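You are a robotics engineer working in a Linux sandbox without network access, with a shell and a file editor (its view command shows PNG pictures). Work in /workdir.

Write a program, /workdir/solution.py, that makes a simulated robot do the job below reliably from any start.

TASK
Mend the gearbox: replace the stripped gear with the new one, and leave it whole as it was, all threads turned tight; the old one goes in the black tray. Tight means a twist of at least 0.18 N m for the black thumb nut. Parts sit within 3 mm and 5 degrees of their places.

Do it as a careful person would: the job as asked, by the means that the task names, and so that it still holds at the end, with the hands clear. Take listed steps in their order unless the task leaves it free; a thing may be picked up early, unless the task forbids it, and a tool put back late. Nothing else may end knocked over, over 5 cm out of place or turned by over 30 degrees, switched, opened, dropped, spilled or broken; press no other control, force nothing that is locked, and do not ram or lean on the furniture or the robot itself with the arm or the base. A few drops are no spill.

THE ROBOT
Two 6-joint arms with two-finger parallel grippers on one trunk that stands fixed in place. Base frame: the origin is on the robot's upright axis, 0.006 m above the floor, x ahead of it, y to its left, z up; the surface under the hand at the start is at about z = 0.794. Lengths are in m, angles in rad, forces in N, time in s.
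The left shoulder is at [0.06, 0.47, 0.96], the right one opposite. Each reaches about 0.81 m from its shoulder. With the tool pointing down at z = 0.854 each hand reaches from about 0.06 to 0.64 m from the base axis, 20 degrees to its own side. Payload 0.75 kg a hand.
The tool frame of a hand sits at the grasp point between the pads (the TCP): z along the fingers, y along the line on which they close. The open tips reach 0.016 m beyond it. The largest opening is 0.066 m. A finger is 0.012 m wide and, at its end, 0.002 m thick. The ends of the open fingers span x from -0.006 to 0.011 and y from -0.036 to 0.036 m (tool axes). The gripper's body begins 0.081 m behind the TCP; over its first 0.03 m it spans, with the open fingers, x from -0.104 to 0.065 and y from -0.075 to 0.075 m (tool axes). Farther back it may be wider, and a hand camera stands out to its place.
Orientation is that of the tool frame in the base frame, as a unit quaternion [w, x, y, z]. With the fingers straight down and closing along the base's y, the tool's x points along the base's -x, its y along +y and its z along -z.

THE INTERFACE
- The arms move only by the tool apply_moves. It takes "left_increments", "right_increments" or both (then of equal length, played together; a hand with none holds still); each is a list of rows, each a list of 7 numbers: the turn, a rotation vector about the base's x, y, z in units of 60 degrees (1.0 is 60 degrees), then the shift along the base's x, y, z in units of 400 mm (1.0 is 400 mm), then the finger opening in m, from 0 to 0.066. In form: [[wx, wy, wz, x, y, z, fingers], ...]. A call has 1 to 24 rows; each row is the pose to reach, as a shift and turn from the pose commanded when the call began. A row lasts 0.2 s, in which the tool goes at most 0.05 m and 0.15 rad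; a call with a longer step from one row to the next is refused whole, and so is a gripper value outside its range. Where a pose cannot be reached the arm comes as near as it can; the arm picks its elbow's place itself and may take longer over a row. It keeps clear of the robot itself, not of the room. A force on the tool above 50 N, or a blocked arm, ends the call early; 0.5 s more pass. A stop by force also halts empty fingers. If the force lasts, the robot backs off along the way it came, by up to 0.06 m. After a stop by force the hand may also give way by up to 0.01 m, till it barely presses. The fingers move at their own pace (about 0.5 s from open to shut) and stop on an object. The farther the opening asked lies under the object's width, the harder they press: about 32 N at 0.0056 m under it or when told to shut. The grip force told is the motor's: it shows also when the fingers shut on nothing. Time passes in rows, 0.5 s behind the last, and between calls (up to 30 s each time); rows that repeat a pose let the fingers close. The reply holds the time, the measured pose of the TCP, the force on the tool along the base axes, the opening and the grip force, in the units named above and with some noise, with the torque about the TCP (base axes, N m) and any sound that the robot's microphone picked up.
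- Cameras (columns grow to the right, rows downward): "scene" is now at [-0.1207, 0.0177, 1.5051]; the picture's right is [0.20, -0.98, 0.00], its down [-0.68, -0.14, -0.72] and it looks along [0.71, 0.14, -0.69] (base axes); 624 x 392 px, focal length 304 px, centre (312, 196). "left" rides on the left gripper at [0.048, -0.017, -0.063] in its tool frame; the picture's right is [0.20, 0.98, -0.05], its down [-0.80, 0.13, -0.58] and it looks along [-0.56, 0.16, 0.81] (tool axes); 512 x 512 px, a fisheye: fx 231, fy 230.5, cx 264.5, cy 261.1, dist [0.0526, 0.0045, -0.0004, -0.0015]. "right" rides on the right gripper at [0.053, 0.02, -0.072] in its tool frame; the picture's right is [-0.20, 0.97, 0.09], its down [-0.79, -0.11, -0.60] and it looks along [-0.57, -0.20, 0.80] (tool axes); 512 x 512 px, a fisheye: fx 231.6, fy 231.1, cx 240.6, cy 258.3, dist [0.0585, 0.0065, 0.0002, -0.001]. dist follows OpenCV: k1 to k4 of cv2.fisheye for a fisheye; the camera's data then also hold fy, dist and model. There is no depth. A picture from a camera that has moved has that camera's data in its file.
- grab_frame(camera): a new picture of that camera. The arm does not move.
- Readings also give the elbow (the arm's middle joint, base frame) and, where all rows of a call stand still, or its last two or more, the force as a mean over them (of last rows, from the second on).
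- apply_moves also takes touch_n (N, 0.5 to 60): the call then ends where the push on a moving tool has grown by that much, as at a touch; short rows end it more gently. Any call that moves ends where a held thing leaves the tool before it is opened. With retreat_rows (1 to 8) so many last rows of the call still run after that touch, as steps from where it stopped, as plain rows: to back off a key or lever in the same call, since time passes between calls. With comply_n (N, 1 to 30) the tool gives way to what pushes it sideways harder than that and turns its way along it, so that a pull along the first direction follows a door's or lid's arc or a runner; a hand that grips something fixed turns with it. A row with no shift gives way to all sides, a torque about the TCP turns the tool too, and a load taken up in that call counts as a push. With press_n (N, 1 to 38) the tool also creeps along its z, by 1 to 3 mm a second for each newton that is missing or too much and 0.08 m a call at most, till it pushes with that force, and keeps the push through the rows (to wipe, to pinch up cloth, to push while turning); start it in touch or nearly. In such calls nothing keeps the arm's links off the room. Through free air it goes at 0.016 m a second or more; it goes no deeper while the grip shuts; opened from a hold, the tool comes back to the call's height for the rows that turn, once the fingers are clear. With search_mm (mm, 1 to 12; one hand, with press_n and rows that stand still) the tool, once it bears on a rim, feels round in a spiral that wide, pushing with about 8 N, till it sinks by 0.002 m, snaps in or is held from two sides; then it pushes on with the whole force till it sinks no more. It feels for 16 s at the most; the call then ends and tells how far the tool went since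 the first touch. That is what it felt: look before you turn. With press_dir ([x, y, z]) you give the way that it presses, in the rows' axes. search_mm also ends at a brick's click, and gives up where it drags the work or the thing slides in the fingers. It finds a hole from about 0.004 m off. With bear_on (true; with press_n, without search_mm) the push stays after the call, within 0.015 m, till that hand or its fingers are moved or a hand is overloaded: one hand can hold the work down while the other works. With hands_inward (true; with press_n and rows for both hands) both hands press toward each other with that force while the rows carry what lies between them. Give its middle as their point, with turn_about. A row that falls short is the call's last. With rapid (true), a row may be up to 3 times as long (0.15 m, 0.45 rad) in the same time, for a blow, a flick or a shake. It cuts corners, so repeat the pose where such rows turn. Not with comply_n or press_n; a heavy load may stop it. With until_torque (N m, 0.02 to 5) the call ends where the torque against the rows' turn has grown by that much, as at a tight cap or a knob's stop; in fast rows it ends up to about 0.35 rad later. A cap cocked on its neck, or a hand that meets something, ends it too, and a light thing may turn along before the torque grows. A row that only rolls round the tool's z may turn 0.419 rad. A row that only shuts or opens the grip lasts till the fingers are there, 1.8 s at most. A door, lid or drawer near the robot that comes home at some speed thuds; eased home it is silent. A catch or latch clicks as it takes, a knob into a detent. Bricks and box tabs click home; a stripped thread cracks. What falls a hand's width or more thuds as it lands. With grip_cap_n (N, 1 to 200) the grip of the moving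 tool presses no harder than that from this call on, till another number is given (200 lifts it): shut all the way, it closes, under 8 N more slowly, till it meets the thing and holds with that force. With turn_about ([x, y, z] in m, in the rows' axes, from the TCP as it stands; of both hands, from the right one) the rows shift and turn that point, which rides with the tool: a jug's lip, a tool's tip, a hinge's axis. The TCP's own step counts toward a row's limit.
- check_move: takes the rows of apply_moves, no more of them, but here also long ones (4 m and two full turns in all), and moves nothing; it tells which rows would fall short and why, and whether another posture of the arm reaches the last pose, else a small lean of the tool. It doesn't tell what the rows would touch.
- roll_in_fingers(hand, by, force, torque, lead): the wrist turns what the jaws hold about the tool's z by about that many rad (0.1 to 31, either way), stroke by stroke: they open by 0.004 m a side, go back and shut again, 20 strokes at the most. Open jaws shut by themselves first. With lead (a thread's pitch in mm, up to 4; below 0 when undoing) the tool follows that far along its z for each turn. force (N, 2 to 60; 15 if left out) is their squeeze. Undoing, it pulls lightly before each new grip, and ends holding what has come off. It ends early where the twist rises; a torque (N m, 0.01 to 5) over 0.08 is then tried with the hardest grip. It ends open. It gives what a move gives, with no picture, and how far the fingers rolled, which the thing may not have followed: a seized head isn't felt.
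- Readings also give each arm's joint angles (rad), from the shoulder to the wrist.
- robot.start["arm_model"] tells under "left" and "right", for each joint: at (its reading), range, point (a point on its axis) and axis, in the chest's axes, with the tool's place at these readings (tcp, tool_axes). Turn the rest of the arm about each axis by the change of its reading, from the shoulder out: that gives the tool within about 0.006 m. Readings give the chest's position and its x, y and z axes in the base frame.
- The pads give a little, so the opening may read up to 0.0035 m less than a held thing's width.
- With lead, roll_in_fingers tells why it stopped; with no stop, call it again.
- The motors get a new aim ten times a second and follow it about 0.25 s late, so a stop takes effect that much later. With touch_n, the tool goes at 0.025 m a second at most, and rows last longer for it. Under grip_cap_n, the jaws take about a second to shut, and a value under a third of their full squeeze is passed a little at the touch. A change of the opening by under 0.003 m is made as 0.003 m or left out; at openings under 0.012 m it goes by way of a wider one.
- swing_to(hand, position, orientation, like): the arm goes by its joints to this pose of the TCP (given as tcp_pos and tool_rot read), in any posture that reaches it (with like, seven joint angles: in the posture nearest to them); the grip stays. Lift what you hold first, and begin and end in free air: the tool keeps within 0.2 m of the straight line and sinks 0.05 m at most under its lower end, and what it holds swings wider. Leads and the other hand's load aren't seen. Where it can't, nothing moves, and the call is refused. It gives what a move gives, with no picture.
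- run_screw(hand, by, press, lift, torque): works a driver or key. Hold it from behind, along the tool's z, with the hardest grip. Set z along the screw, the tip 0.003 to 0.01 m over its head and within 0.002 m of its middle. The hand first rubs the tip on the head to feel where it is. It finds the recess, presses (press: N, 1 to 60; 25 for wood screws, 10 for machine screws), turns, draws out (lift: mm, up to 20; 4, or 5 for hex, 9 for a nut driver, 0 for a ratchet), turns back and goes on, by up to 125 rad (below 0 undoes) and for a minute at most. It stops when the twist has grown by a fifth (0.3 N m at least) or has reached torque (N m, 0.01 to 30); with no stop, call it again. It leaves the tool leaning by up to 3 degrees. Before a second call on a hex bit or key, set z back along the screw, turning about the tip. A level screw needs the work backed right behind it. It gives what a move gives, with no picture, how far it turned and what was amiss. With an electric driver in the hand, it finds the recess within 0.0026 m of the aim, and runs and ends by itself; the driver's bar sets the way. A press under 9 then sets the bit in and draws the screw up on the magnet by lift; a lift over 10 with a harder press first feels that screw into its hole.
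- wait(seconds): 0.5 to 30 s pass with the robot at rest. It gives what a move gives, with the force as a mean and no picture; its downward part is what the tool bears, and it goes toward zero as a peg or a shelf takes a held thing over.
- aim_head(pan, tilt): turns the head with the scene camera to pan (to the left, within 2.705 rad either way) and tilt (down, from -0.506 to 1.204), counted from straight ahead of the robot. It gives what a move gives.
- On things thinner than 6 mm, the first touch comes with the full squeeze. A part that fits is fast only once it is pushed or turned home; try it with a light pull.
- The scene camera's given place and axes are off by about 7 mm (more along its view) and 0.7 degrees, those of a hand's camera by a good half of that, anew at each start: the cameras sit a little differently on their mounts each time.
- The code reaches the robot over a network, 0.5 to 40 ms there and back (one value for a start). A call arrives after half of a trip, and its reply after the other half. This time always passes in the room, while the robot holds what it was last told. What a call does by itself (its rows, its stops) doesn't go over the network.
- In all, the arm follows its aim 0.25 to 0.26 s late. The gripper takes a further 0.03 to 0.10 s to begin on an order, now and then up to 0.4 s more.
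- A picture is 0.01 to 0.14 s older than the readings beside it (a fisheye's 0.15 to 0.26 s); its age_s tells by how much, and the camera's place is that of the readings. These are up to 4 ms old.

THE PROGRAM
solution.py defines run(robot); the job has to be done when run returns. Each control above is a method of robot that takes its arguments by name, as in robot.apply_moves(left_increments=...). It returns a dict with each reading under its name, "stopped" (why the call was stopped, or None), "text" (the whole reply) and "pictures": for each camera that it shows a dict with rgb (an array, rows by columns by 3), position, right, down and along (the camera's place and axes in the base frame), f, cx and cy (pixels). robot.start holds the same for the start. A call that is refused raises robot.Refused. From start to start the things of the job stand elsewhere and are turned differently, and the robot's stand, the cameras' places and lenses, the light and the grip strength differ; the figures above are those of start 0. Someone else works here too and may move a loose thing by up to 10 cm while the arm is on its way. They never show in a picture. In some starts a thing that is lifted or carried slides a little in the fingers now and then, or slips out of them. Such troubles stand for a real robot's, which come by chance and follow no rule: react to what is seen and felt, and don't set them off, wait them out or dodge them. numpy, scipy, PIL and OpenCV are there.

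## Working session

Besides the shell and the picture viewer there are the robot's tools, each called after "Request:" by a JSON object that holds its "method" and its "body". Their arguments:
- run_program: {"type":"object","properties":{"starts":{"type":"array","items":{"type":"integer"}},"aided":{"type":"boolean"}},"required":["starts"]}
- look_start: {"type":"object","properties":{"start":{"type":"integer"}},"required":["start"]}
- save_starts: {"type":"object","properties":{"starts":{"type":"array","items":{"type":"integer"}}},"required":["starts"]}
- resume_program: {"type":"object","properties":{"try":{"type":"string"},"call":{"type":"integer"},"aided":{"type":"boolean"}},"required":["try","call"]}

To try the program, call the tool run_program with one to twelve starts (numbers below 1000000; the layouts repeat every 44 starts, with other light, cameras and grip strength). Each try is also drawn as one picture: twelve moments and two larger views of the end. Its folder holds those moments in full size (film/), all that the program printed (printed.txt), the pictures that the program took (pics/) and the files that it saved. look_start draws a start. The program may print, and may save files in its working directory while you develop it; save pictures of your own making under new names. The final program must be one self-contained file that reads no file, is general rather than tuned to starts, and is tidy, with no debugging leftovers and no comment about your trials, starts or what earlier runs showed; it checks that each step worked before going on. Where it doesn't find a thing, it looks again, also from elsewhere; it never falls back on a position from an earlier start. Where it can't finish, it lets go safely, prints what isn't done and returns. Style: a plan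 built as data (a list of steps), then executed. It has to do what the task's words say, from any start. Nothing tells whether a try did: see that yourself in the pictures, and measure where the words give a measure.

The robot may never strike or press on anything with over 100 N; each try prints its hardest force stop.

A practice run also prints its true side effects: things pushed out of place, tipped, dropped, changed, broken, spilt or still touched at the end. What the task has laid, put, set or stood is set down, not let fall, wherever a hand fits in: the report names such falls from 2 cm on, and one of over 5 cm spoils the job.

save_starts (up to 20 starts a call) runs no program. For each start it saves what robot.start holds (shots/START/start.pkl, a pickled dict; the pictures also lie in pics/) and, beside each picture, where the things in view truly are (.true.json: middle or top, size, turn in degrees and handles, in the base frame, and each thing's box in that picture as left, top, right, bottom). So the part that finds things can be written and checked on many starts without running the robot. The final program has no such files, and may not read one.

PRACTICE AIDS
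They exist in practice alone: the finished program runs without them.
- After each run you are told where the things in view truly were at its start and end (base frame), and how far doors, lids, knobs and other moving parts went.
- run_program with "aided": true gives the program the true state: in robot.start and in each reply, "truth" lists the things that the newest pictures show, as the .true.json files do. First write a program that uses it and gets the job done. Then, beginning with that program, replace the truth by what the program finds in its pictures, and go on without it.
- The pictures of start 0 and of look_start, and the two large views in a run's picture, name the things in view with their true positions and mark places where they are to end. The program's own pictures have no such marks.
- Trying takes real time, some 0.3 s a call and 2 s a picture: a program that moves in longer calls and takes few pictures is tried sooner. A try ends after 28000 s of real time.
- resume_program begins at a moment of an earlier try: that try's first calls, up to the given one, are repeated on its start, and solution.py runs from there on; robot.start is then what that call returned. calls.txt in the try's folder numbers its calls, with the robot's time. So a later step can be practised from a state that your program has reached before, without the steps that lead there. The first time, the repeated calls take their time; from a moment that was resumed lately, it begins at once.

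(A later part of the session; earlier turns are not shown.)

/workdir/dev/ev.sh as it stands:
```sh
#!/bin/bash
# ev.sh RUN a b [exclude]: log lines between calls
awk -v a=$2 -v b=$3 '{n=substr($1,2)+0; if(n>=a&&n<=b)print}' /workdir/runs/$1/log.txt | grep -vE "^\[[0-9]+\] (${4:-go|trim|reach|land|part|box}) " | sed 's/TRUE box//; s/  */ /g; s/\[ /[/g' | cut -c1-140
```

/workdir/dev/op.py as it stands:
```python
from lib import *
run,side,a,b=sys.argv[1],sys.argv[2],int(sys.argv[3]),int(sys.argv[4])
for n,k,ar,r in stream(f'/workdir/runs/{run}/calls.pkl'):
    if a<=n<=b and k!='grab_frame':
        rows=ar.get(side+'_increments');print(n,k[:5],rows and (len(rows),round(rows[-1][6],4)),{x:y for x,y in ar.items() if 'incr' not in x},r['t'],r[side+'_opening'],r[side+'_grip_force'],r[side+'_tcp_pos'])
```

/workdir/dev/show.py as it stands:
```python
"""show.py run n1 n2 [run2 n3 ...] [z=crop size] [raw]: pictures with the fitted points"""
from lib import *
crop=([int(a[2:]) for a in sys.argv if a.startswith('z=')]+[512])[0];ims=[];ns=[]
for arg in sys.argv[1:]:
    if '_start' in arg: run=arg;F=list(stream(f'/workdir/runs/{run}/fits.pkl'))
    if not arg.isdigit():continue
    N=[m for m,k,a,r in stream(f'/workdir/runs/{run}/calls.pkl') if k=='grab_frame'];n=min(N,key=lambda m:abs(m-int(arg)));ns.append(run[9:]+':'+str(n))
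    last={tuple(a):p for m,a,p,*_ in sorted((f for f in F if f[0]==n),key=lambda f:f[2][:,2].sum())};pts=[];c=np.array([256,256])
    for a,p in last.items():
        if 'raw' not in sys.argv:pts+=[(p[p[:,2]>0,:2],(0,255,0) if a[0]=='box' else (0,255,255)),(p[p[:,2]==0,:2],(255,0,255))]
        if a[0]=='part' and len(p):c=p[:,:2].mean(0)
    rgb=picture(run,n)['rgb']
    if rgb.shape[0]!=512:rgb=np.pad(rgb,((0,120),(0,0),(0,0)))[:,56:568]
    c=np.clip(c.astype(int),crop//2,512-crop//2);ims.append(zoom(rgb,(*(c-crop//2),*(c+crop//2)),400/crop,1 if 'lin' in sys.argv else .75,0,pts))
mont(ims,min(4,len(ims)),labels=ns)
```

Request:
{"method": "run_program", "body": {"starts": [160,161,162,163,164,166,168,169,170,172,173,175]}}

```text
start 160: the program ran to its end; ended at 1544 s after 1262 calls; force stops 0; side effects: none; picture: runs/030_start160/film.png
truly, at the start (base frame, m): gearbox middle [0.38, 0.018, 0.829], turned -79.0 degrees; blue gear middle [0.378, 0.056, 0.822], turned -79.0 degrees; new gear middle [0.383, -0.171, 0.812], turned -102.0 degrees; green gear middle [0.389, 0.001, 0.836], turned -79.0 degrees; orange pusher rod middle [0.38, -0.039, 0.84], turned -79.0 degrees; red gearbox cover middle [0.38, 0.018, 0.849], turned -79.0 degrees; black thumb nut middle [0.349, 0.078, 0.859], turned -79.0 degrees; black thumb nut middle [0.41, -0.038, 0.859], turned 178.0 degrees; stripped gear middle [0.384, 0.029, 0.829], turned -79.0 degrees; black tray top [0.421, 0.193, 0.803], turned -3.0 degrees; black tray middle [0.421, 0.193, 0.81], turned -3.0 degrees; white spares tray middle [0.385, -0.149, 0.804], turned -84.0 degrees; charge current dial middle [0.66, 0.178, 0.834], turned to 133.7 degrees (shut 0.0, open 250.0);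 yellow pack main plug middle [0.604, 0.339, 0.806], turned 75.0 degrees
truly, at the end (base frame, m): gearbox middle [0.375, 0.015, 0.829], turned -80.0 degrees; blue gear middle [0.375, 0.054, 0.822], turned -80.0 degrees; new gear middle [0.38, 0.026, 0.829], turned -58.0 degrees; green gear middle [0.385, -0.002, 0.836], turned -100.0 degrees; orange pusher rod middle [0.376, -0.041, 0.84], turned -81.0 degrees; red gearbox cover middle [0.376, 0.015, 0.849], turned -80.0 degrees; black thumb nut middle [0.345, 0.075, 0.859], turned -173.0 degrees; black thumb nut middle [0.405, -0.041, 0.859], turned 105.0 degrees; stripped gear middle [0.418, 0.198, 0.812], turned -32.0 degrees; black tray top [0.421, 0.193, 0.803], turned -3.0 degrees; gearbox leaflet middle [0.329, 0.568, 0.932], turned -87.0 degrees
truly, parts that move: charge current dial turns from 0 (shut) to 250 (open) degrees: 133.7 at the start, 133.7 to 133.7 on the way, 133.7 at the end; magazine follower slides from 0 (shut) to 62 (open) mm: -0 at the start, -0 to -0 on the way, -0 at the end; charger start button slides from 0 (shut) to 2 (open) mm: -0 at the start, -0 to -0 on the way, -0 at the end; upper feed lip turns from 0 (shut) to 10 (open) degrees: -0 at the start, -0 to -0 on the way, -0 at the end; left flywheel turns from 0 (shut) to 360 (open) degrees: 0 at the start, 0 to 0 on the way, 0 at the end; rev button slides from 0 (shut) to 2 (open) mm: -0 at the start, -0 to -0 on the way, -0 at the end; right flywheel turns from 0 (shut) to 360 (open) degrees: 0 at the start, 0 to 0 on the way, 0 at the end
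put back the rod: the rod does not go into its seat
DONE

start 161: the program ran to its end; ended at 1382 s after 1272 calls; force stops 0; side effects: none; picture: runs/030_start161/film.png
truly, at the start (base frame, m): gearbox middle [0.42, 0.119, 0.819], turned -84.0 degrees; blue gear middle [0.422, 0.157, 0.813], turned -84.0 degrees; new gear middle [0.478, -0.05, 0.803], turned -54.0 degrees; green gear middle [0.428, 0.102, 0.826], turned -84.0 degrees; orange pusher rod middle [0.417, 0.065, 0.83], turned -84.0 degrees; red gearbox cover middle [0.42, 0.119, 0.839], turned -84.0 degrees; black thumb nut middle [0.396, 0.179, 0.85], turned -146.0 degrees; black thumb nut middle [0.445, 0.063, 0.849], turned 89.0 degrees; stripped gear middle [0.425, 0.13, 0.82], turned -84.0 degrees; black tray top [0.403, 0.296, 0.794], turned -63.0 degrees; white spares tray middle [0.473, -0.041, 0.795], turned -85.0 degrees; black tray middle [0.403, 0.296, 0.802], turned -63.0 degrees; yellow pack main plug middle [0.68, 0.453, 0.798], turned 74.0 degrees; charge current dial middle [0.735, 0.292, 0.825], turned to 212.2 degrees (shut 0.0, open 250.0); gearbox leaflet middle [0.413, 0.689, 0.923], turned -82.0 degrees; dart magazine middle [0.727, -0.008, 0.805], turned -92.0 degrees
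truly, at the end (base frame, m): gearbox middle [0.413, 0.119, 0.819], turned -89.0 degrees; blue gear middle [0.418, 0.156, 0.813], turned -90.0 degrees; new gear middle [0.419, 0.129, 0.82], turned 19.0 degrees; green gear middle [0.419, 0.102, 0.826], turned -145.0 degrees; orange pusher rod middle [0.404, 0.065, 0.83], turned -90.0 degrees; red gearbox cover middle [0.412, 0.119, 0.839], turned -90.0 degrees; black thumb nut middle [0.394, 0.181, 0.848], turned 156.0 degrees; black thumb nut middle [0.432, 0.061, 0.848], turned -31.0 degrees; stripped gear middle [0.399, 0.298, 0.803], turned 131.0 degrees; black tray top [0.403, 0.296, 0.794], turned -63.0 degrees; black tray middle [0.403, 0.296, 0.802], turned -63.0 degrees; gearbox leaflet middle [0.413, 0.689, 0.923], turned -82.0 degrees
truly, parts that move: charge current dial turns from 0 (shut) to 250 (open) degrees: 212.2 at the start, 212.2 to 212.2 on the way, 212.2 at the end; upper feed lip turns from 0 (shut) to 10 (open) degrees: -0 at the start, -0 to -0 on the way, -0 at the end; magazine follower slides from 0 (shut) to 71 (open) mm: -0 at the start, -0 to -0 on the way, -0 at the end; left flywheel turns from 0 (shut) to 360 (open) degrees: 0 at the start, 0 to 0 on the way, 0 at the end; rev button slides from 0 (shut) to 2 (open) mm: -0 at the start, -0 to -0 on the way, -0 at the end; charger start button slides from 0 (shut) to 2 (open) mm: -0 at the start, -0 to -0 on the way, -0 at the end; battery type switch slides from 0 (shut) to 6 (open) mm: 0 at the start, 0 to 0 on the way, 0 at the end; right flywheel turns from 0 (shut) to 360 (open) degrees: 0 at the start, 0 to 0 on the way, 0 at the end
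DONE

start 162: the program ran to its end; ended at 1588 s after 1395 calls; force stops 0; side effects: none; picture: runs/030_start162/film.png
truly, at the start (base frame, m): gearbox middle [0.447, -0.013, 0.828], turned -74.0 degrees; blue gear middle [0.443, 0.025, 0.821], turned -74.0 degrees; new gear middle [0.429, -0.216, 0.811], turned -25.0 degrees; green gear middle [0.458, -0.029, 0.835], turned -74.0 degrees; orange pusher rod middle [0.454, -0.069, 0.839], turned -74.0 degrees; red gearbox cover middle [0.447, -0.013, 0.847], turned -74.0 degrees; black thumb nut middle [0.412, 0.043, 0.857], turned -74.0 degrees; black thumb nut middle [0.482, -0.066, 0.857], turned -74.0 degrees; stripped gear middle [0.45, -0.002, 0.828], turned -74.0 degrees; black tray top [0.426, 0.17, 0.802], turned -122.0 degrees; black tray middle [0.426, 0.17, 0.809], turned -122.0 degrees; white spares tray middle [0.423, -0.199, 0.803], turned -116.0 degrees; dart magazine middle [0.718, -0.132, 0.812], turned -97.0 degrees
truly, at the end (base frame, m): gearbox middle [0.423, -0.013, 0.828], turned -76.0 degrees; blue gear middle [0.42, 0.025, 0.821], turned -76.0 degrees; new gear middle [0.426, -0.002, 0.828], turned 47.0 degrees; green gear middle [0.433, -0.029, 0.835], turned 111.0 degrees; orange pusher rod middle [0.428, -0.07, 0.839], turned -76.0 degrees; red gearbox cover middle [0.423, -0.014, 0.847], turned -76.0 degrees; black thumb nut middle [0.389, 0.044, 0.857], turned -63.0 degrees; black thumb nut middle [0.456, -0.067, 0.857], turned -72.0 degrees; stripped gear middle [0.423, 0.175, 0.811], turned 30.0 degrees; black tray top [0.426, 0.17, 0.802], turned -122.0 degrees; gearbox leaflet middle [0.466, 0.556, 0.931], turned -88.0 degrees
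truly, parts that move: upper feed lip turns from 0 (shut) to 10 (open) degrees: -0 at the start, -0 to -0 on the way, -0 at the end; charge current dial turns from 0 (shut) to 250 (open) degrees: 198.7 at the start, 198.7 to 198.7 on the way, 198.7 at the end; charger start button slides from 0 (shut) to 2 (open) mm: -0 at the start, -0 to -0 on the way, -0 at the end; left flywheel turns from 0 (shut) to 360 (open) degrees: 0 at the start, 0 to 0 on the way, 0 at the end; right flywheel turns from 0 (shut) to 360 (open) degrees: 0 at the start, 0 to 0 on the way, 0 at the end; rev button slides from 0 (shut) to 2 (open) mm: -0 at the start, -0 to -0 on the way, -0 at the end; magazine follower slides from 0 (shut) to 70 (open) mm: -0 at the start, -0 to -0 on the way, -0 at the end
DONE

start 163: the program ran to its end; ended at 1380 s after 1208 calls; force stops 0; side effects: none; picture: runs/030_start163/film.png
truly, at the start (base frame, m): gearbox middle [0.317, -0.035, 0.824], turned -95.0 degrees; blue gear middle [0.328, 0.004, 0.817], turned -95.0 degrees; new gear middle [0.374, 0.166, 0.806], turned -58.0 degrees; green gear middle [0.322, -0.055, 0.832], turned -95.0 degrees; orange pusher rod middle [0.302, -0.092, 0.835], turned -95.0 degrees; red gearbox cover middle [0.317, -0.035, 0.845], turned -95.0 degrees; black thumb nut middle [0.304, 0.034, 0.856], turned -81.0 degrees; black thumb nut middle [0.331, -0.1, 0.855], turned -95.0 degrees; stripped gear middle [0.325, -0.025, 0.824], turned -95.0 degrees; black tray top [0.48, -0.169, 0.799], turned -53.0 degrees; white spares tray middle [0.368, 0.184, 0.798], turned -76.0 degrees; black tray middle [0.48, -0.169, 0.806], turned -53.0 degrees; gearbox leaflet middle [0.335, 0.465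, 0.925], turned -88.0 degrees; dart magazine middle [0.648, -0.19, 0.807], turned -94.0 degrees; yellow pack main plug middle [0.614, 0.272, 0.8], turned 73.0 degrees; charge current dial middle [0.664, 0.109, 0.828], turned to 214.4 degrees (shut 0.0, open 250.0)
truly, at the end (base frame, m): gearbox middle [0.31, -0.025, 0.824], turned -105.0 degrees; blue gear middle [0.327, 0.011, 0.817], turned -105.0 degrees; new gear middle [0.319, -0.017, 0.824], turned 89.0 degrees; green gear middle [0.311, -0.045, 0.832], turned -136.0 degrees; orange pusher rod middle [0.284, -0.08, 0.835], turned -105.0 degrees; red gearbox cover middle [0.31, -0.026, 0.845], turned -106.0 degrees; black thumb nut middle [0.309, 0.045, 0.855], turned -117.0 degrees; black thumb nut middle [0.313, -0.091, 0.855], turned -156.0 degrees; stripped gear middle [0.48, -0.168, 0.808], turned -113.0 degrees; black tray top [0.48, -0.169, 0.799], turned -53.0 degrees; gearbox leaflet middle [0.335, 0.465, 0.925], turned -88.0 degrees
truly, parts that move: charge current dial turns from 0 (shut) to 250 (open) degrees: 214.4 at the start, 214.4 to 214.4 on the way, 214.4 at the end; left flywheel turns from 0 (shut) to 360 (open) degrees: 0 at the start, 0 to 0 on the way, 0 at the end; upper feed lip turns from 0 (shut) to 10 (open) degrees: -0 at the start, -0 to -0 on the way, -0 at the end; charger start button slides from 0 (shut) to 2 (open) mm: -0 at the start, -0 to -0 on the way, -0 at the end; magazine follower slides from 0 (shut) to 67 (open) mm: -0 at the start, -0 to -0 on the way, -0 at the end; right flywheel turns from 0 (shut) to 360 (open) degrees: 0 at the start, 0 to 0 on the way, 0 at the end; rev button slides from 0 (shut) to 2 (open) mm: -0 at the start, -0 to -0 on the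 way, -0 at the end
put back the rod: the rod does not sit well
DONE

start 164: the program ran to its end; ended at 763 s after 656 calls; force stops 0; side effects: none; picture: runs/030_start164/film.png
truly, at the start (base frame, m): gearbox middle [0.379, 0.018, 0.825], turned -117.0 degrees; blue gear middle [0.403, 0.05, 0.818], turned -117.0 degrees; new gear middle [0.4, -0.17, 0.807], turned 133.0 degrees; green gear middle [0.376, -0.002, 0.832], turned -117.0 degrees; orange pusher rod middle [0.344, -0.029, 0.836], turned -117.0 degrees; red gearbox cover middle [0.379, 0.018, 0.845], turned -117.0 degrees; black thumb nut middle [0.392, 0.086, 0.856], turned -126.0 degrees; black thumb nut middle [0.368, -0.047, 0.857], turned 59.0 degrees; stripped gear middle [0.389, 0.024, 0.825], turned -117.0 degrees; black tray top [0.48, 0.255, 0.798], turned -120.0 degrees; white spares tray middle [0.41, -0.182, 0.798], turned -85.0 degrees; black tray middle [0.48, 0.255, 0.805], turned -120.0 degrees
truly, at the end (base frame, m): gearbox middle [0.375, 0.015, 0.825], turned -117.0 degrees; blue gear middle [0.398, 0.048, 0.818], turned -117.0 degrees; new gear middle [0.385, 0.021, 0.825], turned 150.0 degrees; green gear middle [0.372, -0.004, 0.832], turned -139.0 degrees; orange pusher rod middle [0.34, -0.033, 0.838], turned -115.0 degrees; red gearbox cover middle [0.383, -0.303, 0.796], turned -180.0 degrees; black thumb nut middle [0.389, 0.177, 0.801], turned -132.0 degrees; black thumb nut middle [0.432, -0.078, 0.801], turned -171.0 degrees; stripped gear middle [0.48, 0.259, 0.807], turned -14.0 degrees; black tray top [0.48, 0.255, 0.798], turned -120.0 degrees; gearbox leaflet middle [0.485, 0.567, 0.926], turned -96.0 degrees
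truly, parts that move: charge current dial turns from 0 (shut) to 250 (open) degrees: 50 at the start, 50 to 50 on the way, 50 at the end; charger start button slides from 0 (shut) to 2 (open) mm: -0 at the start, -0 to -0 on the way, -0 at the end; magazine follower slides from 0 (shut) to 70 (open) mm: -0 at the start, -0 to -0 on the way, -0 at the end; left flywheel turns from 0 (shut) to 360 (open) degrees: 0 at the start, 0 to 0 on the way, 0 at the end; upper feed lip turns from 0 (shut) to 10 (open) degrees: -0 at the start, -0 to -0 on the way, -0 at the end; rev button slides from 0 (shut) to 2 (open) mm: -0 at the start, -0 to -0 on the way, -0 at the end; right flywheel turns from 0 (shut) to 360 (open) degrees: 0 at the start, 0 to 0 on the way, 0 at the end
put back the rod: the rod does not sit well
put back the rod: the fingers do not hold the rod
put back the rod: the fingers do not hold the rod
put back the rod: the fingers do not hold the rod
put back the rod: the fingers do not hold the rod
put back the rod: the fingers do not hold the rod
put back the rod: the fingers do not hold the rod
put back the rod: the fingers do not hold the rod
FAILED 9 it went wrong 8 times

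start 166: the program ran to its end; ended at 1405 s after 1193 calls; force stops 0; side effects: none; picture: runs/030_start166/film.png
truly, at the start (base frame, m): gearbox middle [0.38, -0.067, 0.833], turned -106.0 degrees; blue gear middle [0.397, -0.03, 0.825], turned -106.0 degrees; new gear middle [0.453, 0.102, 0.814], turned 131.0 degrees; green gear middle [0.381, -0.087, 0.84], turned -106.0 degrees; orange pusher rod middle [0.354, -0.122, 0.844], turned -106.0 degrees; red gearbox cover middle [0.38, -0.067, 0.854], turned -106.0 degrees; black thumb nut middle [0.379, 0.005, 0.864], turned -106.0 degrees; black thumb nut middle [0.382, -0.135, 0.864], turned -106.0 degrees; stripped gear middle [0.389, -0.058, 0.833], turned -106.0 degrees; black tray top [0.421, -0.27, 0.805], turned -59.0 degrees; white spares tray middle [0.449, 0.116, 0.805], turned -70.0 degrees; black tray middle [0.421, -0.27, 0.812], turned -59.0 degrees
truly, at the end (base frame, m): gearbox middle [0.37, -0.08, 0.833], turned -106.0 degrees; blue gear middle [0.387, -0.043, 0.825], turned -106.0 degrees; new gear middle [0.379, -0.072, 0.833], turned -134.0 degrees; green gear middle [0.371, -0.101, 0.84], turned -107.0 degrees; orange pusher rod middle [0.343, -0.135, 0.844], turned -107.0 degrees; red gearbox cover middle [0.369, -0.08, 0.854], turned -106.0 degrees; black thumb nut middle [0.369, -0.008, 0.864], turned -137.0 degrees; black thumb nut middle [0.372, -0.148, 0.864], turned -122.0 degrees; stripped gear middle [0.418, -0.271, 0.814], turned -150.0 degrees; black tray top [0.42, -0.27, 0.805], turned -59.0 degrees; gearbox leaflet middle [0.46, 0.449, 0.933], turned -100.0 degrees; black tray middle [0.42, -0.27, 0.812], turned -59.0 degrees
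truly, parts that move: upper feed lip turns from 0 (shut) to 10 (open) degrees: -0 at the start, -0 to -0 on the way, -0 at the end; charge current dial turns from 0 (shut) to 250 (open) degrees: 128.1 at the start, 128.1 to 128.1 on the way, 128.1 at the end; charger start button slides from 0 (shut) to 2 (open) mm: -0 at the start, -0 to -0 on the way, -0 at the end; magazine follower slides from 0 (shut) to 68 (open) mm: -0 at the start, -0 to -0 on the way, -0 at the end; left flywheel turns from 0 (shut) to 360 (open) degrees: 0 at the start, 0 to 0 on the way, 0 at the end; rev button slides from 0 (shut) to 2 (open) mm: -0 at the start, -0 to -0 on the way, -0 at the end; right flywheel turns from 0 (shut) to 360 (open) degrees: 0 at the start, 0 to 0 on the way, 0 at the end
put in the new gear: the new gear is not where it was
DONE

start 168: the program ran to its end; ended at 1484 s after 1340 calls; force stops 0; side effects: none; picture: runs/030_start168/film.png
truly, at the start (base frame, m): gearbox middle [0.371, 0.052, 0.838], turned -74.0 degrees; blue gear middle [0.367, 0.091, 0.831], turned -74.0 degrees; new gear middle [0.412, 0.299, 0.821], turned 9.0 degrees; green gear middle [0.382, 0.036, 0.845], turned -74.0 degrees; orange pusher rod middle [0.377, -0.004, 0.849], turned -74.0 degrees; red gearbox cover middle [0.371, 0.052, 0.858], turned -74.0 degrees; black thumb nut middle [0.335, 0.109, 0.869], turned 139.0 degrees; black thumb nut middle [0.406, -0.001, 0.868], turned 51.0 degrees; stripped gear middle [0.374, 0.064, 0.838], turned -74.0 degrees; black tray top [0.347, -0.185, 0.812], turned -82.0 degrees; black tray middle [0.347, -0.185, 0.819], turned -82.0 degrees; white spares tray middle [0.416, 0.281, 0.813], turned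 -83.0 degrees; charge current dial middle [0.672, 0.194, 0.843], turned to 102.9 degrees (shut 0.0, open 250.0); dart magazine middle [0.635, -0.103, 0.822], turned -98.0 degrees; balance charger middle [0.69, 0.192, 0.825], turned -95.0 degrees; yellow pack main plug middle [0.633, 0.36, 0.815], turned 69.0 degrees
truly, at the end (base frame, m): gearbox middle [0.364, 0.057, 0.838], turned -73.0 degrees; blue gear middle [0.359, 0.096, 0.831], turned -74.0 degrees; new gear middle [0.367, 0.069, 0.838], turned 28.0 degrees; green gear middle [0.375, 0.042, 0.845], turned -70.0 degrees; orange pusher rod middle [0.371, 0.002, 0.849], turned -73.0 degrees; red gearbox cover middle [0.364, 0.058, 0.858], turned -74.0 degrees; black thumb nut middle [0.327, 0.114, 0.867], turned -14.0 degrees; black thumb nut middle [0.4, 0.005, 0.867], turned -66.0 degrees; stripped gear middle [0.344, -0.189, 0.821], turned -114.0 degrees; black tray top [0.347, -0.185, 0.812], turned -82.0 degrees; gearbox leaflet middle [0.39, 0.6, 0.941], turned -90.0 degrees; white spares tray middle [0.416, 0.281, 0.813], turned -83.0 degrees
truly, parts that move: charge current dial turns from 0 (shut) to 250 (open) degrees: 102.9 at the start, 102.9 to 102.9 on the way, 102.9 at the end; upper feed lip turns from 0 (shut) to 10 (open) degrees: -0 at the start, -0 to -0 on the way, -0 at the end; charger start button slides from 0 (shut) to 2 (open) mm: -0 at the start, -0 to -0 on the way, -0 at the end; magazine follower slides from 0 (shut) to 68 (open) mm: -0 at the start, -0 to -0 on the way, -0 at the end; left flywheel turns from 0 (shut) to 360 (open) degrees: 0 at the start, 0 to 0 on the way, 0 at the end; right flywheel turns from 0 (shut) to 360 (open) degrees: 0 at the start, 0 to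 0 on the way, 0 at the end; rev button slides from 0 (shut) to 2 (open) mm: -0 at the start, -0 to -0 on the way, -0 at the end; battery type switch slides from 0 (shut) to 6 (open) mm: 0 at the start, 0 to 0 on the way, 0 at the end
DONE

start 169: the program ran to its end; ended at 1412 s after 1084 calls; force stops 0; side effects: none; picture: runs/030_start169/film.png
truly, at the start (base frame, m): gearbox middle [0.374, 0.032, 0.823], turned -111.0 degrees; blue gear middle [0.392, 0.064, 0.816], turned -111.0 degrees; new gear middle [0.381, 0.276, 0.807], turned 78.0 degrees; green gear middle [0.373, 0.014, 0.83], turned -111.0 degrees; orange pusher rod middle [0.346, -0.014, 0.833], turned -111.0 degrees; red gearbox cover middle [0.374, 0.032, 0.842], turned -111.0 degrees; black thumb nut middle [0.379, 0.095, 0.851], turned 47.0 degrees; black thumb nut middle [0.37, -0.028, 0.851], turned -162.0 degrees; stripped gear middle [0.383, 0.039, 0.823], turned -111.0 degrees; black tray top [0.448, -0.15, 0.798], turned -65.0 degrees; black tray middle [0.448, -0.15, 0.806], turned -65.0 degrees; white spares tray middle [0.394, 0.251, 0.799], turned -91.0 degrees; gearbox leaflet middle [0.402, 0.573, 0.927], turned -89.0 degrees; dart magazine middle [0.688, -0.128, 0.808], turned -96.0 degrees; yellow pack main plug middle [0.671, 0.335, 0.802], turned 70.0 degrees; charge current dial middle [0.715, 0.17, 0.83], turned to 87.5 degrees (shut 0.0, open 250.0)
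truly, at the end (base frame, m): gearbox middle [0.368, 0.027, 0.823], turned -106.0 degrees; blue gear middle [0.383, 0.06, 0.816], turned -106.0 degrees; new gear middle [0.375, 0.035, 0.823], turned -133.0 degrees; green gear middle [0.369, 0.009, 0.83], turned -103.0 degrees; orange pusher rod middle [0.46, -0.253, 0.799], turned 30.0 degrees; red gearbox cover middle [0.333, -0.263, 0.797], turned -90.0 degrees; black thumb nut middle [0.434, 0.153, 0.801], turned -27.0 degrees; black thumb nut middle [0.323, -0.123, 0.801], turned -128.0 degrees; stripped gear middle [0.446, -0.154, 0.807], turned -140.0 degrees; black tray top [0.448, -0.15, 0.798], turned -65.0 degrees; gearbox leaflet middle [0.402, 0.573, 0.927], turned -89.0 degrees
truly, parts that move: charge current dial turns from 0 (shut) to 250 (open) degrees: 87.5 at the start, 87.5 to 87.5 on the way, 87.5 at the end; upper feed lip turns from 0 (shut) to 10 (open) degrees: -0 at the start, -0 to -0 on the way, -0 at the end; magazine follower slides from 0 (shut) to 62 (open) mm: -0 at the start, -0 to -0 on the way, -0 at the end; left flywheel turns from 0 (shut) to 360 (open) degrees: 0 at the start, 0 to 0 on the way, 0 at the end; right flywheel turns from 0 (shut) to 360 (open) degrees: 0 at the start, 0 to 0 on the way, 0 at the end; rev button slides from 0 (shut) to 2 (open) mm: -0 at the start, -0 to -0 on the way, -0 at the end
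put back the rod: the rod does not sit well
put back the rod: the fingers do not hold the rod
FAILED 9 the rod does not stand upright

start 170: the program ran to its end; ended at 1473 s after 1304 calls; force stops 0; side effects: none; picture: runs/030_start170/film.png
truly, at the start (base frame, m): gearbox middle [0.371, 0.095, 0.834], turned -105.0 degrees; blue gear middle [0.388, 0.133, 0.826], turned -105.0 degrees; new gear middle [0.416, -0.154, 0.815], turned 42.0 degrees; green gear middle [0.372, 0.075, 0.841], turned -105.0 degrees; orange pusher rod middle [0.345, 0.04, 0.845], turned -105.0 degrees; red gearbox cover middle [0.371, 0.095, 0.855], turned -105.0 degrees; black thumb nut middle [0.37, 0.167, 0.866], turned -140.0 degrees; black thumb nut middle [0.374, 0.027, 0.865], turned -105.0 degrees; stripped gear middle [0.38, 0.104, 0.834], turned -105.0 degrees; black tray top [0.396, 0.272, 0.805], turned -104.0 degrees; white spares tray middle [0.415, -0.145, 0.806], turned -90.0 degrees; black tray middle [0.396, 0.272, 0.813], turned -104.0 degrees; dart magazine middle [0.647, -0.055, 0.815], turned -92.0 degrees; charge current dial middle [0.655, 0.244, 0.836], turned to 128.9 degrees (shut 0.0, open 250.0); gearbox leaflet middle [0.339, 0.558, 0.934], turned -91.0 degrees; yellow pack main plug middle [0.601, 0.406, 0.808], turned 74.0 degrees
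truly, at the end (base frame, m): gearbox middle [0.36, 0.101, 0.834], turned -106.0 degrees; blue gear middle [0.377, 0.139, 0.826], turned -106.0 degrees; new gear middle [0.369, 0.11, 0.834], turned 99.0 degrees; green gear middle [0.361, 0.08, 0.841], turned 145.0 degrees; orange pusher rod middle [0.334, 0.047, 0.845], turned -107.0 degrees; red gearbox cover middle [0.36, 0.101, 0.855], turned -106.0 degrees; black thumb nut middle [0.359, 0.173, 0.865], turned -104.0 degrees; black thumb nut middle [0.362, 0.033, 0.865], turned -81.0 degrees; stripped gear middle [0.384, 0.265, 0.815], turned -73.0 degrees; black tray top [0.396, 0.272, 0.805], turned -104.0 degrees; gearbox leaflet middle [0.339, 0.558, 0.934], turned -91.0 degrees; black tray middle [0.396, 0.272, 0.813], turned -104.0 degrees
truly, parts that move: charge current dial turns from 0 (shut) to 250 (open) degrees: 128.9 at the start, 128.9 to 128.9 on the way, 128.9 at the end; left flywheel turns from 0 (shut) to 360 (open) degrees: 0 at the start, 0 to 0 on the way, 0 at the end; upper feed lip turns from 0 (shut) to 10 (open) degrees: -0 at the start, -0 to -0 on the way, -0 at the end; right flywheel turns from 0 (shut) to 360 (open) degrees: 0 at the start, 0 to 0 on the way, 0 at the end; charger start button slides from 0 (shut) to 2 (open) mm: -0 at the start, -0 to -0 on the way, -0 at the end; magazine follower slides from 0 (shut) to 65 (open) mm: -0 at the start, -0 to -0 on the way, -0 at the end; rev button slides from 0 (shut) to 2 (open) mm: -0 at the start, -0 to -0 on the way, -0 at the end
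put in the new gear: the new gear is not where it was
DONE

start 172: the program ran to its end; ended at 1357 s after 1153 calls; force stops 0; side effects: none; picture: runs/030_start172/film.png
truly, at the start (base frame, m): gearbox middle [0.45, 0.018, 0.83], turned -120.0 degrees; blue gear middle [0.475, 0.049, 0.823], turned -120.0 degrees; new gear middle [0.533, 0.239, 0.812], turned 27.0 degrees; orange pusher rod middle [0.412, -0.028, 0.841], turned -120.0 degrees; red gearbox cover middle [0.45, 0.018, 0.85], turned -120.0 degrees; black thumb nut middle [0.466, 0.085, 0.86], turned -120.0 degrees; black thumb nut middle [0.435, -0.047, 0.861], turned -66.0 degrees; stripped gear middle [0.46, 0.023, 0.83], turned -120.0 degrees; black tray top [0.471, -0.16, 0.802], turned -93.0 degrees; black tray middle [0.471, -0.16, 0.81], turned -93.0 degrees; white spares tray middle [0.55, 0.239, 0.803], turned -96.0 degrees; dart magazine middle [0.719, -0.129, 0.812], turned -102.0 degrees
truly, at the end (base frame, m): gearbox middle [0.424, 0.016, 0.83], turned -119.0 degrees; blue gear middle [0.449, 0.047, 0.823], turned -119.0 degrees; new gear middle [0.435, 0.022, 0.83], turned -3.0 degrees; green gear middle [0.42, -0.004, 0.837], turned -119.0 degrees; orange pusher rod middle [0.387, -0.031, 0.841], turned -119.0 degrees; red gearbox cover middle [0.424, 0.016, 0.85], turned -119.0 degrees; black thumb nut middle [0.439, 0.084, 0.86], turned -28.0 degrees; black thumb nut middle [0.411, -0.048, 0.86], turned 115.0 degrees; stripped gear middle [0.467, -0.162, 0.812], turned -141.0 degrees; black tray top [0.471, -0.16, 0.802], turned -93.0 degrees; gearbox leaflet middle [0.521, 0.589, 0.931], turned -94.0 degrees
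truly, parts that move: charge current dial turns from 0 (shut) to 250 (open) degrees: 110.2 at the start, 110.2 to 110.2 on the way, 110.2 at the end; magazine follower slides from 0 (shut) to 65 (open) mm: -0 at the start, -0 to -0 on the way, -0 at the end; upper feed lip turns from 0 (shut) to 10 (open) degrees: -0 at the start, -0 to -0 on the way, -0 at the end; charger start button slides from 0 (shut) to 2 (open) mm: -0 at the start, -0 to -0 on the way, -0 at the end; left flywheel turns from 0 (shut) to 360 (open) degrees: 0 at the start, 0 to 0 on the way, 0 at the end; rev button slides from 0 (shut) to 2 (open) mm: -0 at the start, -0 to -0 on the way, -0 at the end; right flywheel turns from 0 (shut) to 360 (open) degrees: 0 at the start, 0 to 0 on the way, 0 at the end
DONE

start 173: the program ran to its end; ended at 1501 s after 1328 calls; force stops 0; side effects: none; picture: runs/030_start173/film.png
truly, at the start (base frame, m): gearbox middle [0.415, -0.051, 0.824], turned -91.0 degrees; blue gear middle [0.421, -0.016, 0.817], turned -91.0 degrees; new gear middle [0.369, 0.164, 0.808], turned -116.0 degrees; green gear middle [0.42, -0.068, 0.831], turned -91.0 degrees; orange pusher rod middle [0.405, -0.104, 0.834], turned -91.0 degrees; red gearbox cover middle [0.415, -0.051, 0.842], turned -91.0 degrees; black thumb nut middle [0.398, 0.009, 0.852], turned 74.0 degrees; black thumb nut middle [0.432, -0.108, 0.853], turned -25.0 degrees; stripped gear middle [0.421, -0.042, 0.824], turned -91.0 degrees; black tray top [0.363, -0.214, 0.799], turned -128.0 degrees; white spares tray middle [0.364, 0.183, 0.801], turned -54.0 degrees; black tray middle [0.363, -0.214, 0.807], turned -128.0 degrees; charge current dial middle [0.654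, 0.12, 0.831], turned to 33.0 degrees (shut 0.0, open 250.0); yellow pack main plug middle [0.602, 0.283, 0.803], turned 73.0 degrees; dart magazine middle [0.641, -0.179, 0.81], turned -93.0 degrees; balance charger middle [0.673, 0.12, 0.813], turned -91.0 degrees
truly, at the end (base frame, m): gearbox middle [0.415, -0.038, 0.824], turned -90.0 degrees; blue gear middle [0.421, -0.002, 0.817], turned -92.0 degrees; new gear middle [0.421, -0.029, 0.824], turned 86.0 degrees; green gear middle [0.42, -0.055, 0.831], turned -1.0 degrees; orange pusher rod middle [0.405, -0.092, 0.834], turned -90.0 degrees; red gearbox cover middle [0.415, -0.038, 0.842], turned -90.0 degrees; black thumb nut middle [0.397, 0.023, 0.851], turned 102.0 degrees; black thumb nut middle [0.432, -0.095, 0.851], turned 106.0 degrees; stripped gear middle [0.36, -0.218, 0.808], turned -146.0 degrees; black tray top [0.363, -0.214, 0.8], turned -128.0 degrees; gearbox leaflet middle [0.328, 0.483, 0.928], turned -90.0 degrees
truly, parts that move: charge current dial turns from 0 (shut) to 250 (open) degrees: 33 at the start, 33 to 33 on the way, 33 at the end; upper feed lip turns from 0 (shut) to 10 (open) degrees: -0 at the start, -0 to -0 on the way, -0 at the end; charger start button slides from 0 (shut) to 2 (open) mm: -0 at the start, -0 to -0 on the way, -0 at the end; magazine follower slides from 0 (shut) to 66 (open) mm: -0 at the start, -0 to -0 on the way, -0 at the end; left flywheel turns from 0 (shut) to 360 (open) degrees: 0 at the start, 0 to 0 on the way, 0 at the end; right flywheel turns from 0 (shut) to 360 (open) degrees: 0 at the start, 0 to 0 on the way, 0 at the end; rev button slides from 0 (shut) to 2 (open) mm: -0 at the start, -0 to -0 on the way, -0 at the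 end
unscrew the first nut: the gearbox is not where it was
DONE

start 175: the program ran to its end; ended at 1395 s after 1246 calls; force stops 0; side effects: none; picture: runs/030_start175/film.png
truly, at the start (base frame, m): gearbox middle [0.445, 0.12, 0.833], turned -36.0 degrees; blue gear middle [0.416, 0.148, 0.826], turned -36.0 degrees; new gear middle [0.404, 0.322, 0.815], turned -139.0 degrees; green gear middle [0.464, 0.114, 0.841], turned -36.0 degrees; orange pusher rod middle [0.486, 0.077, 0.845], turned -36.0 degrees; red gearbox cover middle [0.445, 0.12, 0.854], turned -36.0 degrees; black thumb nut middle [0.378, 0.143, 0.864], turned -36.0 degrees; black thumb nut middle [0.508, 0.099, 0.864], turned -36.0 degrees; stripped gear middle [0.44, 0.131, 0.834], turned -36.0 degrees; black tray top [0.438, -0.114, 0.806], turned -118.0 degrees; white spares tray middle [0.417, 0.337, 0.807], turned -76.0 degrees; black tray middle [0.438, -0.114, 0.814], turned -118.0 degrees
truly, at the end (base frame, m): gearbox middle [0.456, 0.125, 0.833], turned -36.0 degrees; blue gear middle [0.427, 0.154, 0.826], turned -36.0 degrees; new gear middle [0.451, 0.137, 0.834], turned -99.0 degrees; green gear middle [0.475, 0.119, 0.841], turned 40.0 degrees; orange pusher rod middle [0.496, 0.083, 0.845], turned -36.0 degrees; red gearbox cover middle [0.456, 0.126, 0.854], turned -36.0 degrees; black thumb nut middle [0.39, 0.149, 0.864], turned -24.0 degrees; black thumb nut middle [0.519, 0.104, 0.864], turned -75.0 degrees; stripped gear middle [0.436, -0.116, 0.815], turned -31.0 degrees; black tray top [0.438, -0.114, 0.806], turned -118.0 degrees; white spares tray middle [0.413, 0.337, 0.807], turned -76.0 degrees
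truly, parts that move: charge current dial turns from 0 (shut) to 250 (open) degrees: 70.1 at the start, 70.1 to 70.1 on the way, 70.1 at the end; magazine follower slides from 0 (shut) to 69 (open) mm: -0 at the start, -0 to -0 on the way, -0 at the end; upper feed lip turns from 0 (shut) to 10 (open) degrees: -0 at the start, -0 to -0 on the way, -0 at the end; left flywheel turns from 0 (shut) to 360 (open) degrees: 0 at the start, 0 to 0 on the way, 0 at the end; right flywheel turns from 0 (shut) to 360 (open) degrees: 0 at the start, 0 to 0 on the way, 0 at the end; rev button slides from 0 (shut) to 2 (open) mm: -0 at the start, -0 to -0 on the way, -0 at the end; charger start button slides from 0 (shut) to 2 (open) mm: -0 at the start, -0 to -0 on the way, -0 at the end; battery type switch slides from 0 (shut) to 6 (open) mm: 0 at the start, 0 to 0 on the way, 0 at the end
DONE
```

```bash
cd /workdir/dev && for s in 160 163 164 169; do echo == $s; a=$(grep "CHECKPOINT 9 " ../runs/030_start$s/log.txt | awk '{print $5}'); ./ev.sh 030_start$s $a $((a+75)) 'go|trim|reach|land|part|box|look|merits' | grep -vE "^\[[0-9]+\] (bite|CHECK)" | cut -c1-100 | head -22; done
```

```text
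== 160
[516] choice rod right 0.58 [0. 0. 0.] [383.3 -37.8 835.4]
[530] hold 0.009 [29.1 0.3 17. ] [-8.4 23.4 -16.9] False
[533] hold 0.009 [29.1 0.2 17.1] [-14. 22.4 -14.3] False
[538] hold 0.009 [28.9 0.4 15.6] [-1.9 77. -22.2] True
[541] hold 0.009 [28.9 0.4 15.5] [1.3 77.3 -19.5] True
[551] down 0 4.55 [0.2 -0.9 -4.8 10.3 -6.2 11. ]
[553] down 0.014 3.61 [0. -1.6 -3.9 11.4 -3.3 8.3]
[555] down 0.02 1.85 [-0.1 -1.7 -2.2 13.1 -4.7 6.3]
[557] down 0.026 1.48 [0.1 -1.2 -1.9 17.5 -5.8 5.7]
[559] hold 0.009 [29.3 0.4 14.5] [6.2 109.3 -16.6] True
[559] seen 1.9 [0.7 -1.3 -1.4 -16.3 -6.7 2.3]
[563] hold 0.009 [29.2 0.3 14.1] [-2.8 121.8 -17.8] True
[575] down 0 3.83 [-0.3 -0.8 -4. 8.1 -12.1 -4.2]
[578] down 0.014 2.35 [-0.3 -1. -2.5 7.8 -12.9 -11.6]
[580] down 0.02 1.95 [-0.5 -1.4 -2.1 7.7 -12.4 -7.7]
[583] down 0.026 1.88 [-0.7 -1. -2.1 9.4 -12.3 -7.5]
[585] hold 0.009 [29.5 0.5 13.4] [3.8 141.5 -20.1] True
[585] seen 1.91 [-0.2 -0.7 -1.5 -11.7 -15.5 -6.7]
[589] hold 0.009 [29.4 0.5 13. ] [-4.7 152.4 -21.6] True
== 163
[476] choice rod right 2.21 [0. 0. 3.1] [287.7 -93.5 829.2]
[498] hold 0.0095 [-26.7 -1.4 20.7] [44.6 -4.9 3107.2] True
[501] hold 0.0093 [-26.9 -1.2 20.2] [26. -3.6 3114.5] True
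[506] hold 0.0093 [-26.8 -1.1 20.2] [34.2 0.8 3120.2] True
[511] hold 0.0093 [-26.6 -1.1 20.1] [37.7 1.3 3120.4] True
[522] down 0 0.92 [1.1 0.5 -1.6 22.7 -15.3 0.9]
[524] hold 0.0093 [-26.7 -0.8 19.7] [20.5 6.7 3128.5] True
[524] seen 0.96 [0.8 0.8 -1.2 8.8 -13.9 -7.1]
[529] seated rod [5.8 -2.2 8.9 -160.5 -55.5 35. ]
[529] MISHAP the rod does not sit well
[535] on_seat rod 0.69
[535] choice rod right 1.95 [0. 0. 3.1] [287.2 -93.6 828.7]
== 164
[471] choice rod right 2.15 [0. 0. 3.1] [335.6 -34.5 830.4]
[485] hold 0.0092 [-26.5 -1.4 20.7] [49.9 -2. 3116.5] True
[488] hold 0.0092 [-26.7 -1.3 19.7] [14.9 -2.5 3120.2] True
[493] hold 0.0092 [-26.7 -1. 19.2] [1.7 -2.2 3128.8] True
[498] hold 0.0092 [-26.8 -0.8 18.5] [-23.8 -5.7 3132.3] True
[509] down 0 0.57 [0.4 0.2 -0.7 0.8 -10.1 -0. ]
[511] hold 0.0092 [-26.6 -0.8 18. ] [-35.2 -0.6 3131.6] True
[511] seen 1.11 [0.6 0.6 -1. -9. -7.1 -0.5]
[516] seated rod [4.8 -1.8 14.1 -27.3 3.1 36.8]
[516] MISHAP the rod does not sit well
[522] on_seat rod 0.88
[522] choice rod right 1.92 [0. 0. 3.1] [335.7 -33.7 829.9]
[536] MISHAP the fingers do not hold the rod
[538] letgo rod 0.0 False [332.3 -38.8 845.6]
[542] on_seat rod 0.88
[542] choice rod right 1.92 [0. 0. 3.1] [335.6 -33.5 830.1]
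== 169
[515] choice rod right 1.98 [0. 0. 3.1] [347.7 -27.4 828.1]
[530] hold 0.0084 [-23.5 -0.8 20.1] [27.9 -1. 3124.3] False
[533] hold 0.0084 [-23.4 -0.7 20. ] [28.8 1.5 3125.5] False
[538] hold 0.0084 [-23.1 -0.7 20.1] [38.9 -0.8 3126.9] True
[542] hold 0.0084 [-23.2 -0.6 19.8] [25.4 -2.7 3130.1] True
[550] down 0 -0.33 [0.3 1.1 -0.2 17.7 -15.9 4.5]
[552] hold 0.0084 [-22.8 -0.7 20. ] [44.2 -1.6 3125.5] True
[552] seen -0.83 [0.2 1.1 0.2 22.1 -22.5 6.1]
[557] seated rod [7.1 -2.2 14.5 -24.7 2.5 46.4]
[557] MISHAP the rod does not sit well
[563] on_seat rod 0.95
[563] choice rod right 1.94 [0. 0. 3.1] [347.5 -27. 828.4]
[577] MISHAP the fingers do not hold the rod
[579] letgo rod 0.0 False [344.4 -33.5 837.1]
[583] on_seat rod 0.0
```

```bash
cd /workdir/dev && python3 show.py 030_start164 511 516 522 528 534 542 z=260; python3 op.py 030_start164 right 509 537; ./ev.sh 030_start164 511 536 'go|trim|land|merits' | cut -c1-110
```

```text
509 apply (2, 0.0) {} 618.2 0.0092 32.8 [0.3229, -0.0477, 0.8486]
510 wait None {'seconds': 0.5} 619.2 0.0092 33.2 [0.323, -0.0476, 0.8485]
512 apply (2, 0.0) {} 620.3 0.0092 33.2 [0.3233, -0.0466, 0.8514]
513 apply (4, 0.0244) {'grip_cap_n': 60} 621.6 0.0242 0.1 [0.3239, -0.0458, 0.8543]
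514 apply (3, 0.0244) {} 622.8 0.0242 0.1 [0.326, -0.0433, 0.8774]
515 wait None {'seconds': 0.5} 623.8 0.0242 0.1 [0.3262, -0.0427, 0.8789]
517 wait None {'seconds': 0.5} 625.1 0.0242 0.0 [0.3262, -0.0427, 0.8789]
518 wait None {'seconds': 0.5} 626.1 0.0242 0.1 [0.3262, -0.0427, 0.879]
519 apply (2, 0.0244) {} 627.0 0.0242 0.1 [0.3289, -0.0402, 0.9132]
520 apply (5, 0.066) {} 628.6 0.066 0.1 [0.3352, -0.0027, 0.9612]
521 wait None {'seconds': 0.5} 629.6 0.066 0.1 [0.3354, -0.0021, 0.9611]
523 apply (5, 0.0244) {} 632.0 0.024 0.0 [0.3235, -0.0462, 0.9094]
524 apply (1, 0.0244) {} 632.8 0.024 0.1 [0.3227, -0.0485, 0.8995]
525 wait None {'seconds': 0.5} 633.8 0.024 0.1 [0.3227, -0.049, 0.8972]
527 apply (2, 0.0244) {} 635.1 0.024 0.0 [0.3252, -0.0564, 0.8727]
528 apply (4, 0.0244) {} 636.4 0.024 0.0 [0.3272, -0.0542, 0.8726]
529 apply (4, 0.0244) {} 637.7 0.024 0.0 [0.3263, -0.0532, 0.8723]
530 wait None {'seconds': 0.5} 638.7 0.024 0.1 [0.326, -0.0536, 0.8718]
532 apply (1, 0.0244) {} 639.8 0.024 0.0 [0.3235, -0.0581, 0.8603]
533 apply (1, 0.0244) {} 640.5 0.024 0.1 [0.325, -0.0561, 0.8593]
534 apply (1, 0.0244) {} 641.2 0.024 0.0 [0.3247, -0.0554, 0.8603]
535 apply (1, 0.0244) {} 641.9 0.024 0.0 [0.3243, -0.0547, 0.8635]
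536 apply (4, 0.0) {'grip_cap_n': 60} 643.2 0.0 25.7 [0.3241, -0.0546, 0.8638]
537 wait None {'seconds': 0.5} 644.2 0.0 26.5 [0.3241, -0.0546, 0.8638]
[511] part rod 76 0.99 [0.2 0.6 0.3 -0.3 7.2 -9.8]
[511] box right 7 186 0.89 0.4 [0.1 0.3 0. -0.8 0. ]
[511] hold 0.0092 [-26.6 -0.8 18. ] [-35.2 -0.6 3131.6] True
[511] seen 1.11 [0.6 0.6 -1. -9. -7.1 -0.5]
[516] box right 7 449 0.8 0.9 [-0.1 -0. 0. 1.4 0. ]
[516] look True
[516] part rod 126 0.75 [5. -0.8 14.6 -27.3 3.1 36.8]
[516] part rod 126 0.75 [5. -0.9 14.8 -26.2 4.1 37. ]
[516] part rod 126 0.75 [4.9 -0.8 14.3 -26.6 1.8 37.2]
[516] part rod 122 0.82 [3.9 -0.5 10.3 -133.8 -28.3 30.1]
[516] seated rod [4.8 -1.8 14.1 -27.3 3.1 36.8]
[516] MISHAP the rod does not sit well
[522] box right 7 524 0.88 1.4 [-0.3 0.5 0.1 -0. -0.2]
[522] box right 22 524 0.89 1.4 [-0.2 0.5 0.1 -0. -0.2]
[522] box right 22 538 0.44 2.7 [-0.6 0.7 -0. 3142.5 0.1]
[522] part rod 85 0.74 [1.3 -0.2 7.8 -16.2 -1.3 34.5]
[522] part rod 87 0.85 [1.3 -0.7 8.1 -17.3 1.3 37.1]
[522] part rod 88 0.88 [1.4 -0.9 6.4 -16.8 1.7 36.4]
[522] part rod 90 0.86 [1.4 -1.2 4.7 -16.9 2.1 36.7]
[522] on_seat rod 0.88
[522] choice rod right 1.92 [0. 0. 3.1] [335.7 -33.7 829.9]
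[526] box right 7 446 0.84 1.1 [0.3 -0.2 0.1 0.4 0.1]
[526] look True
[526] part rod 109 0.54 [3.4 0.2 0.1 -19.7 4.1 4. ]
[526] part rod 109 0.54 [3.4 0.2 0.1 -19.7 4.2 3.7]
[526] part rod 109 0.55 [3.5 0.3 0.1 -20.8 5.8 3.6]
[526] part rod 109 0.8 [3.8 0.1 1.5 -116.5 9.3 -0.3]
[527] reach [0.1 2.1 2.3 6. -0.7 1. ] [-1.4 21.5 1.7 4. -1.3 -4. ]
[531] box right 7 450 0.85 2.0 [0.2 0. 0.1 -0.2 0. ]
[531] look True
[531] part rod 130 0.68 [0.9 1. 0.2 -28.8 9.9 4.5]
[531] part rod 130 0.68 [1. 1. 0.2 -28.9 10.4 4.6]
[531] part rod 130 0.68 [1. 1. 0.2 -28.7 11.1 4.2]
[531] part rod 126 0.71 [2.3 0.9 -0.4 -104.4 -79.7 -13.9]
[532] reach [1.2 2.8 1.9 6.8 -5.4 1.1] [-0.9 22. -0.4 3.8 -4. -3.5]
[533] reach [-0.4 0.8 2.9 0.2 -4.4 5. ] [2.5 17.8 -9. -0.8 1.1 -1.9]
[534] reach [-0.1 0.1 2. 1.9 -1.3 0.1] [2.5 -22. -9. -4. 4. -0.3]
[535] reach [0.3 -0.6 -1.2 0.3 -1.1 -2.1] [1.6 -22. -4.6 -4. -1.4 1.3]
[536] MISHAP the fingers do not hold the rod
```

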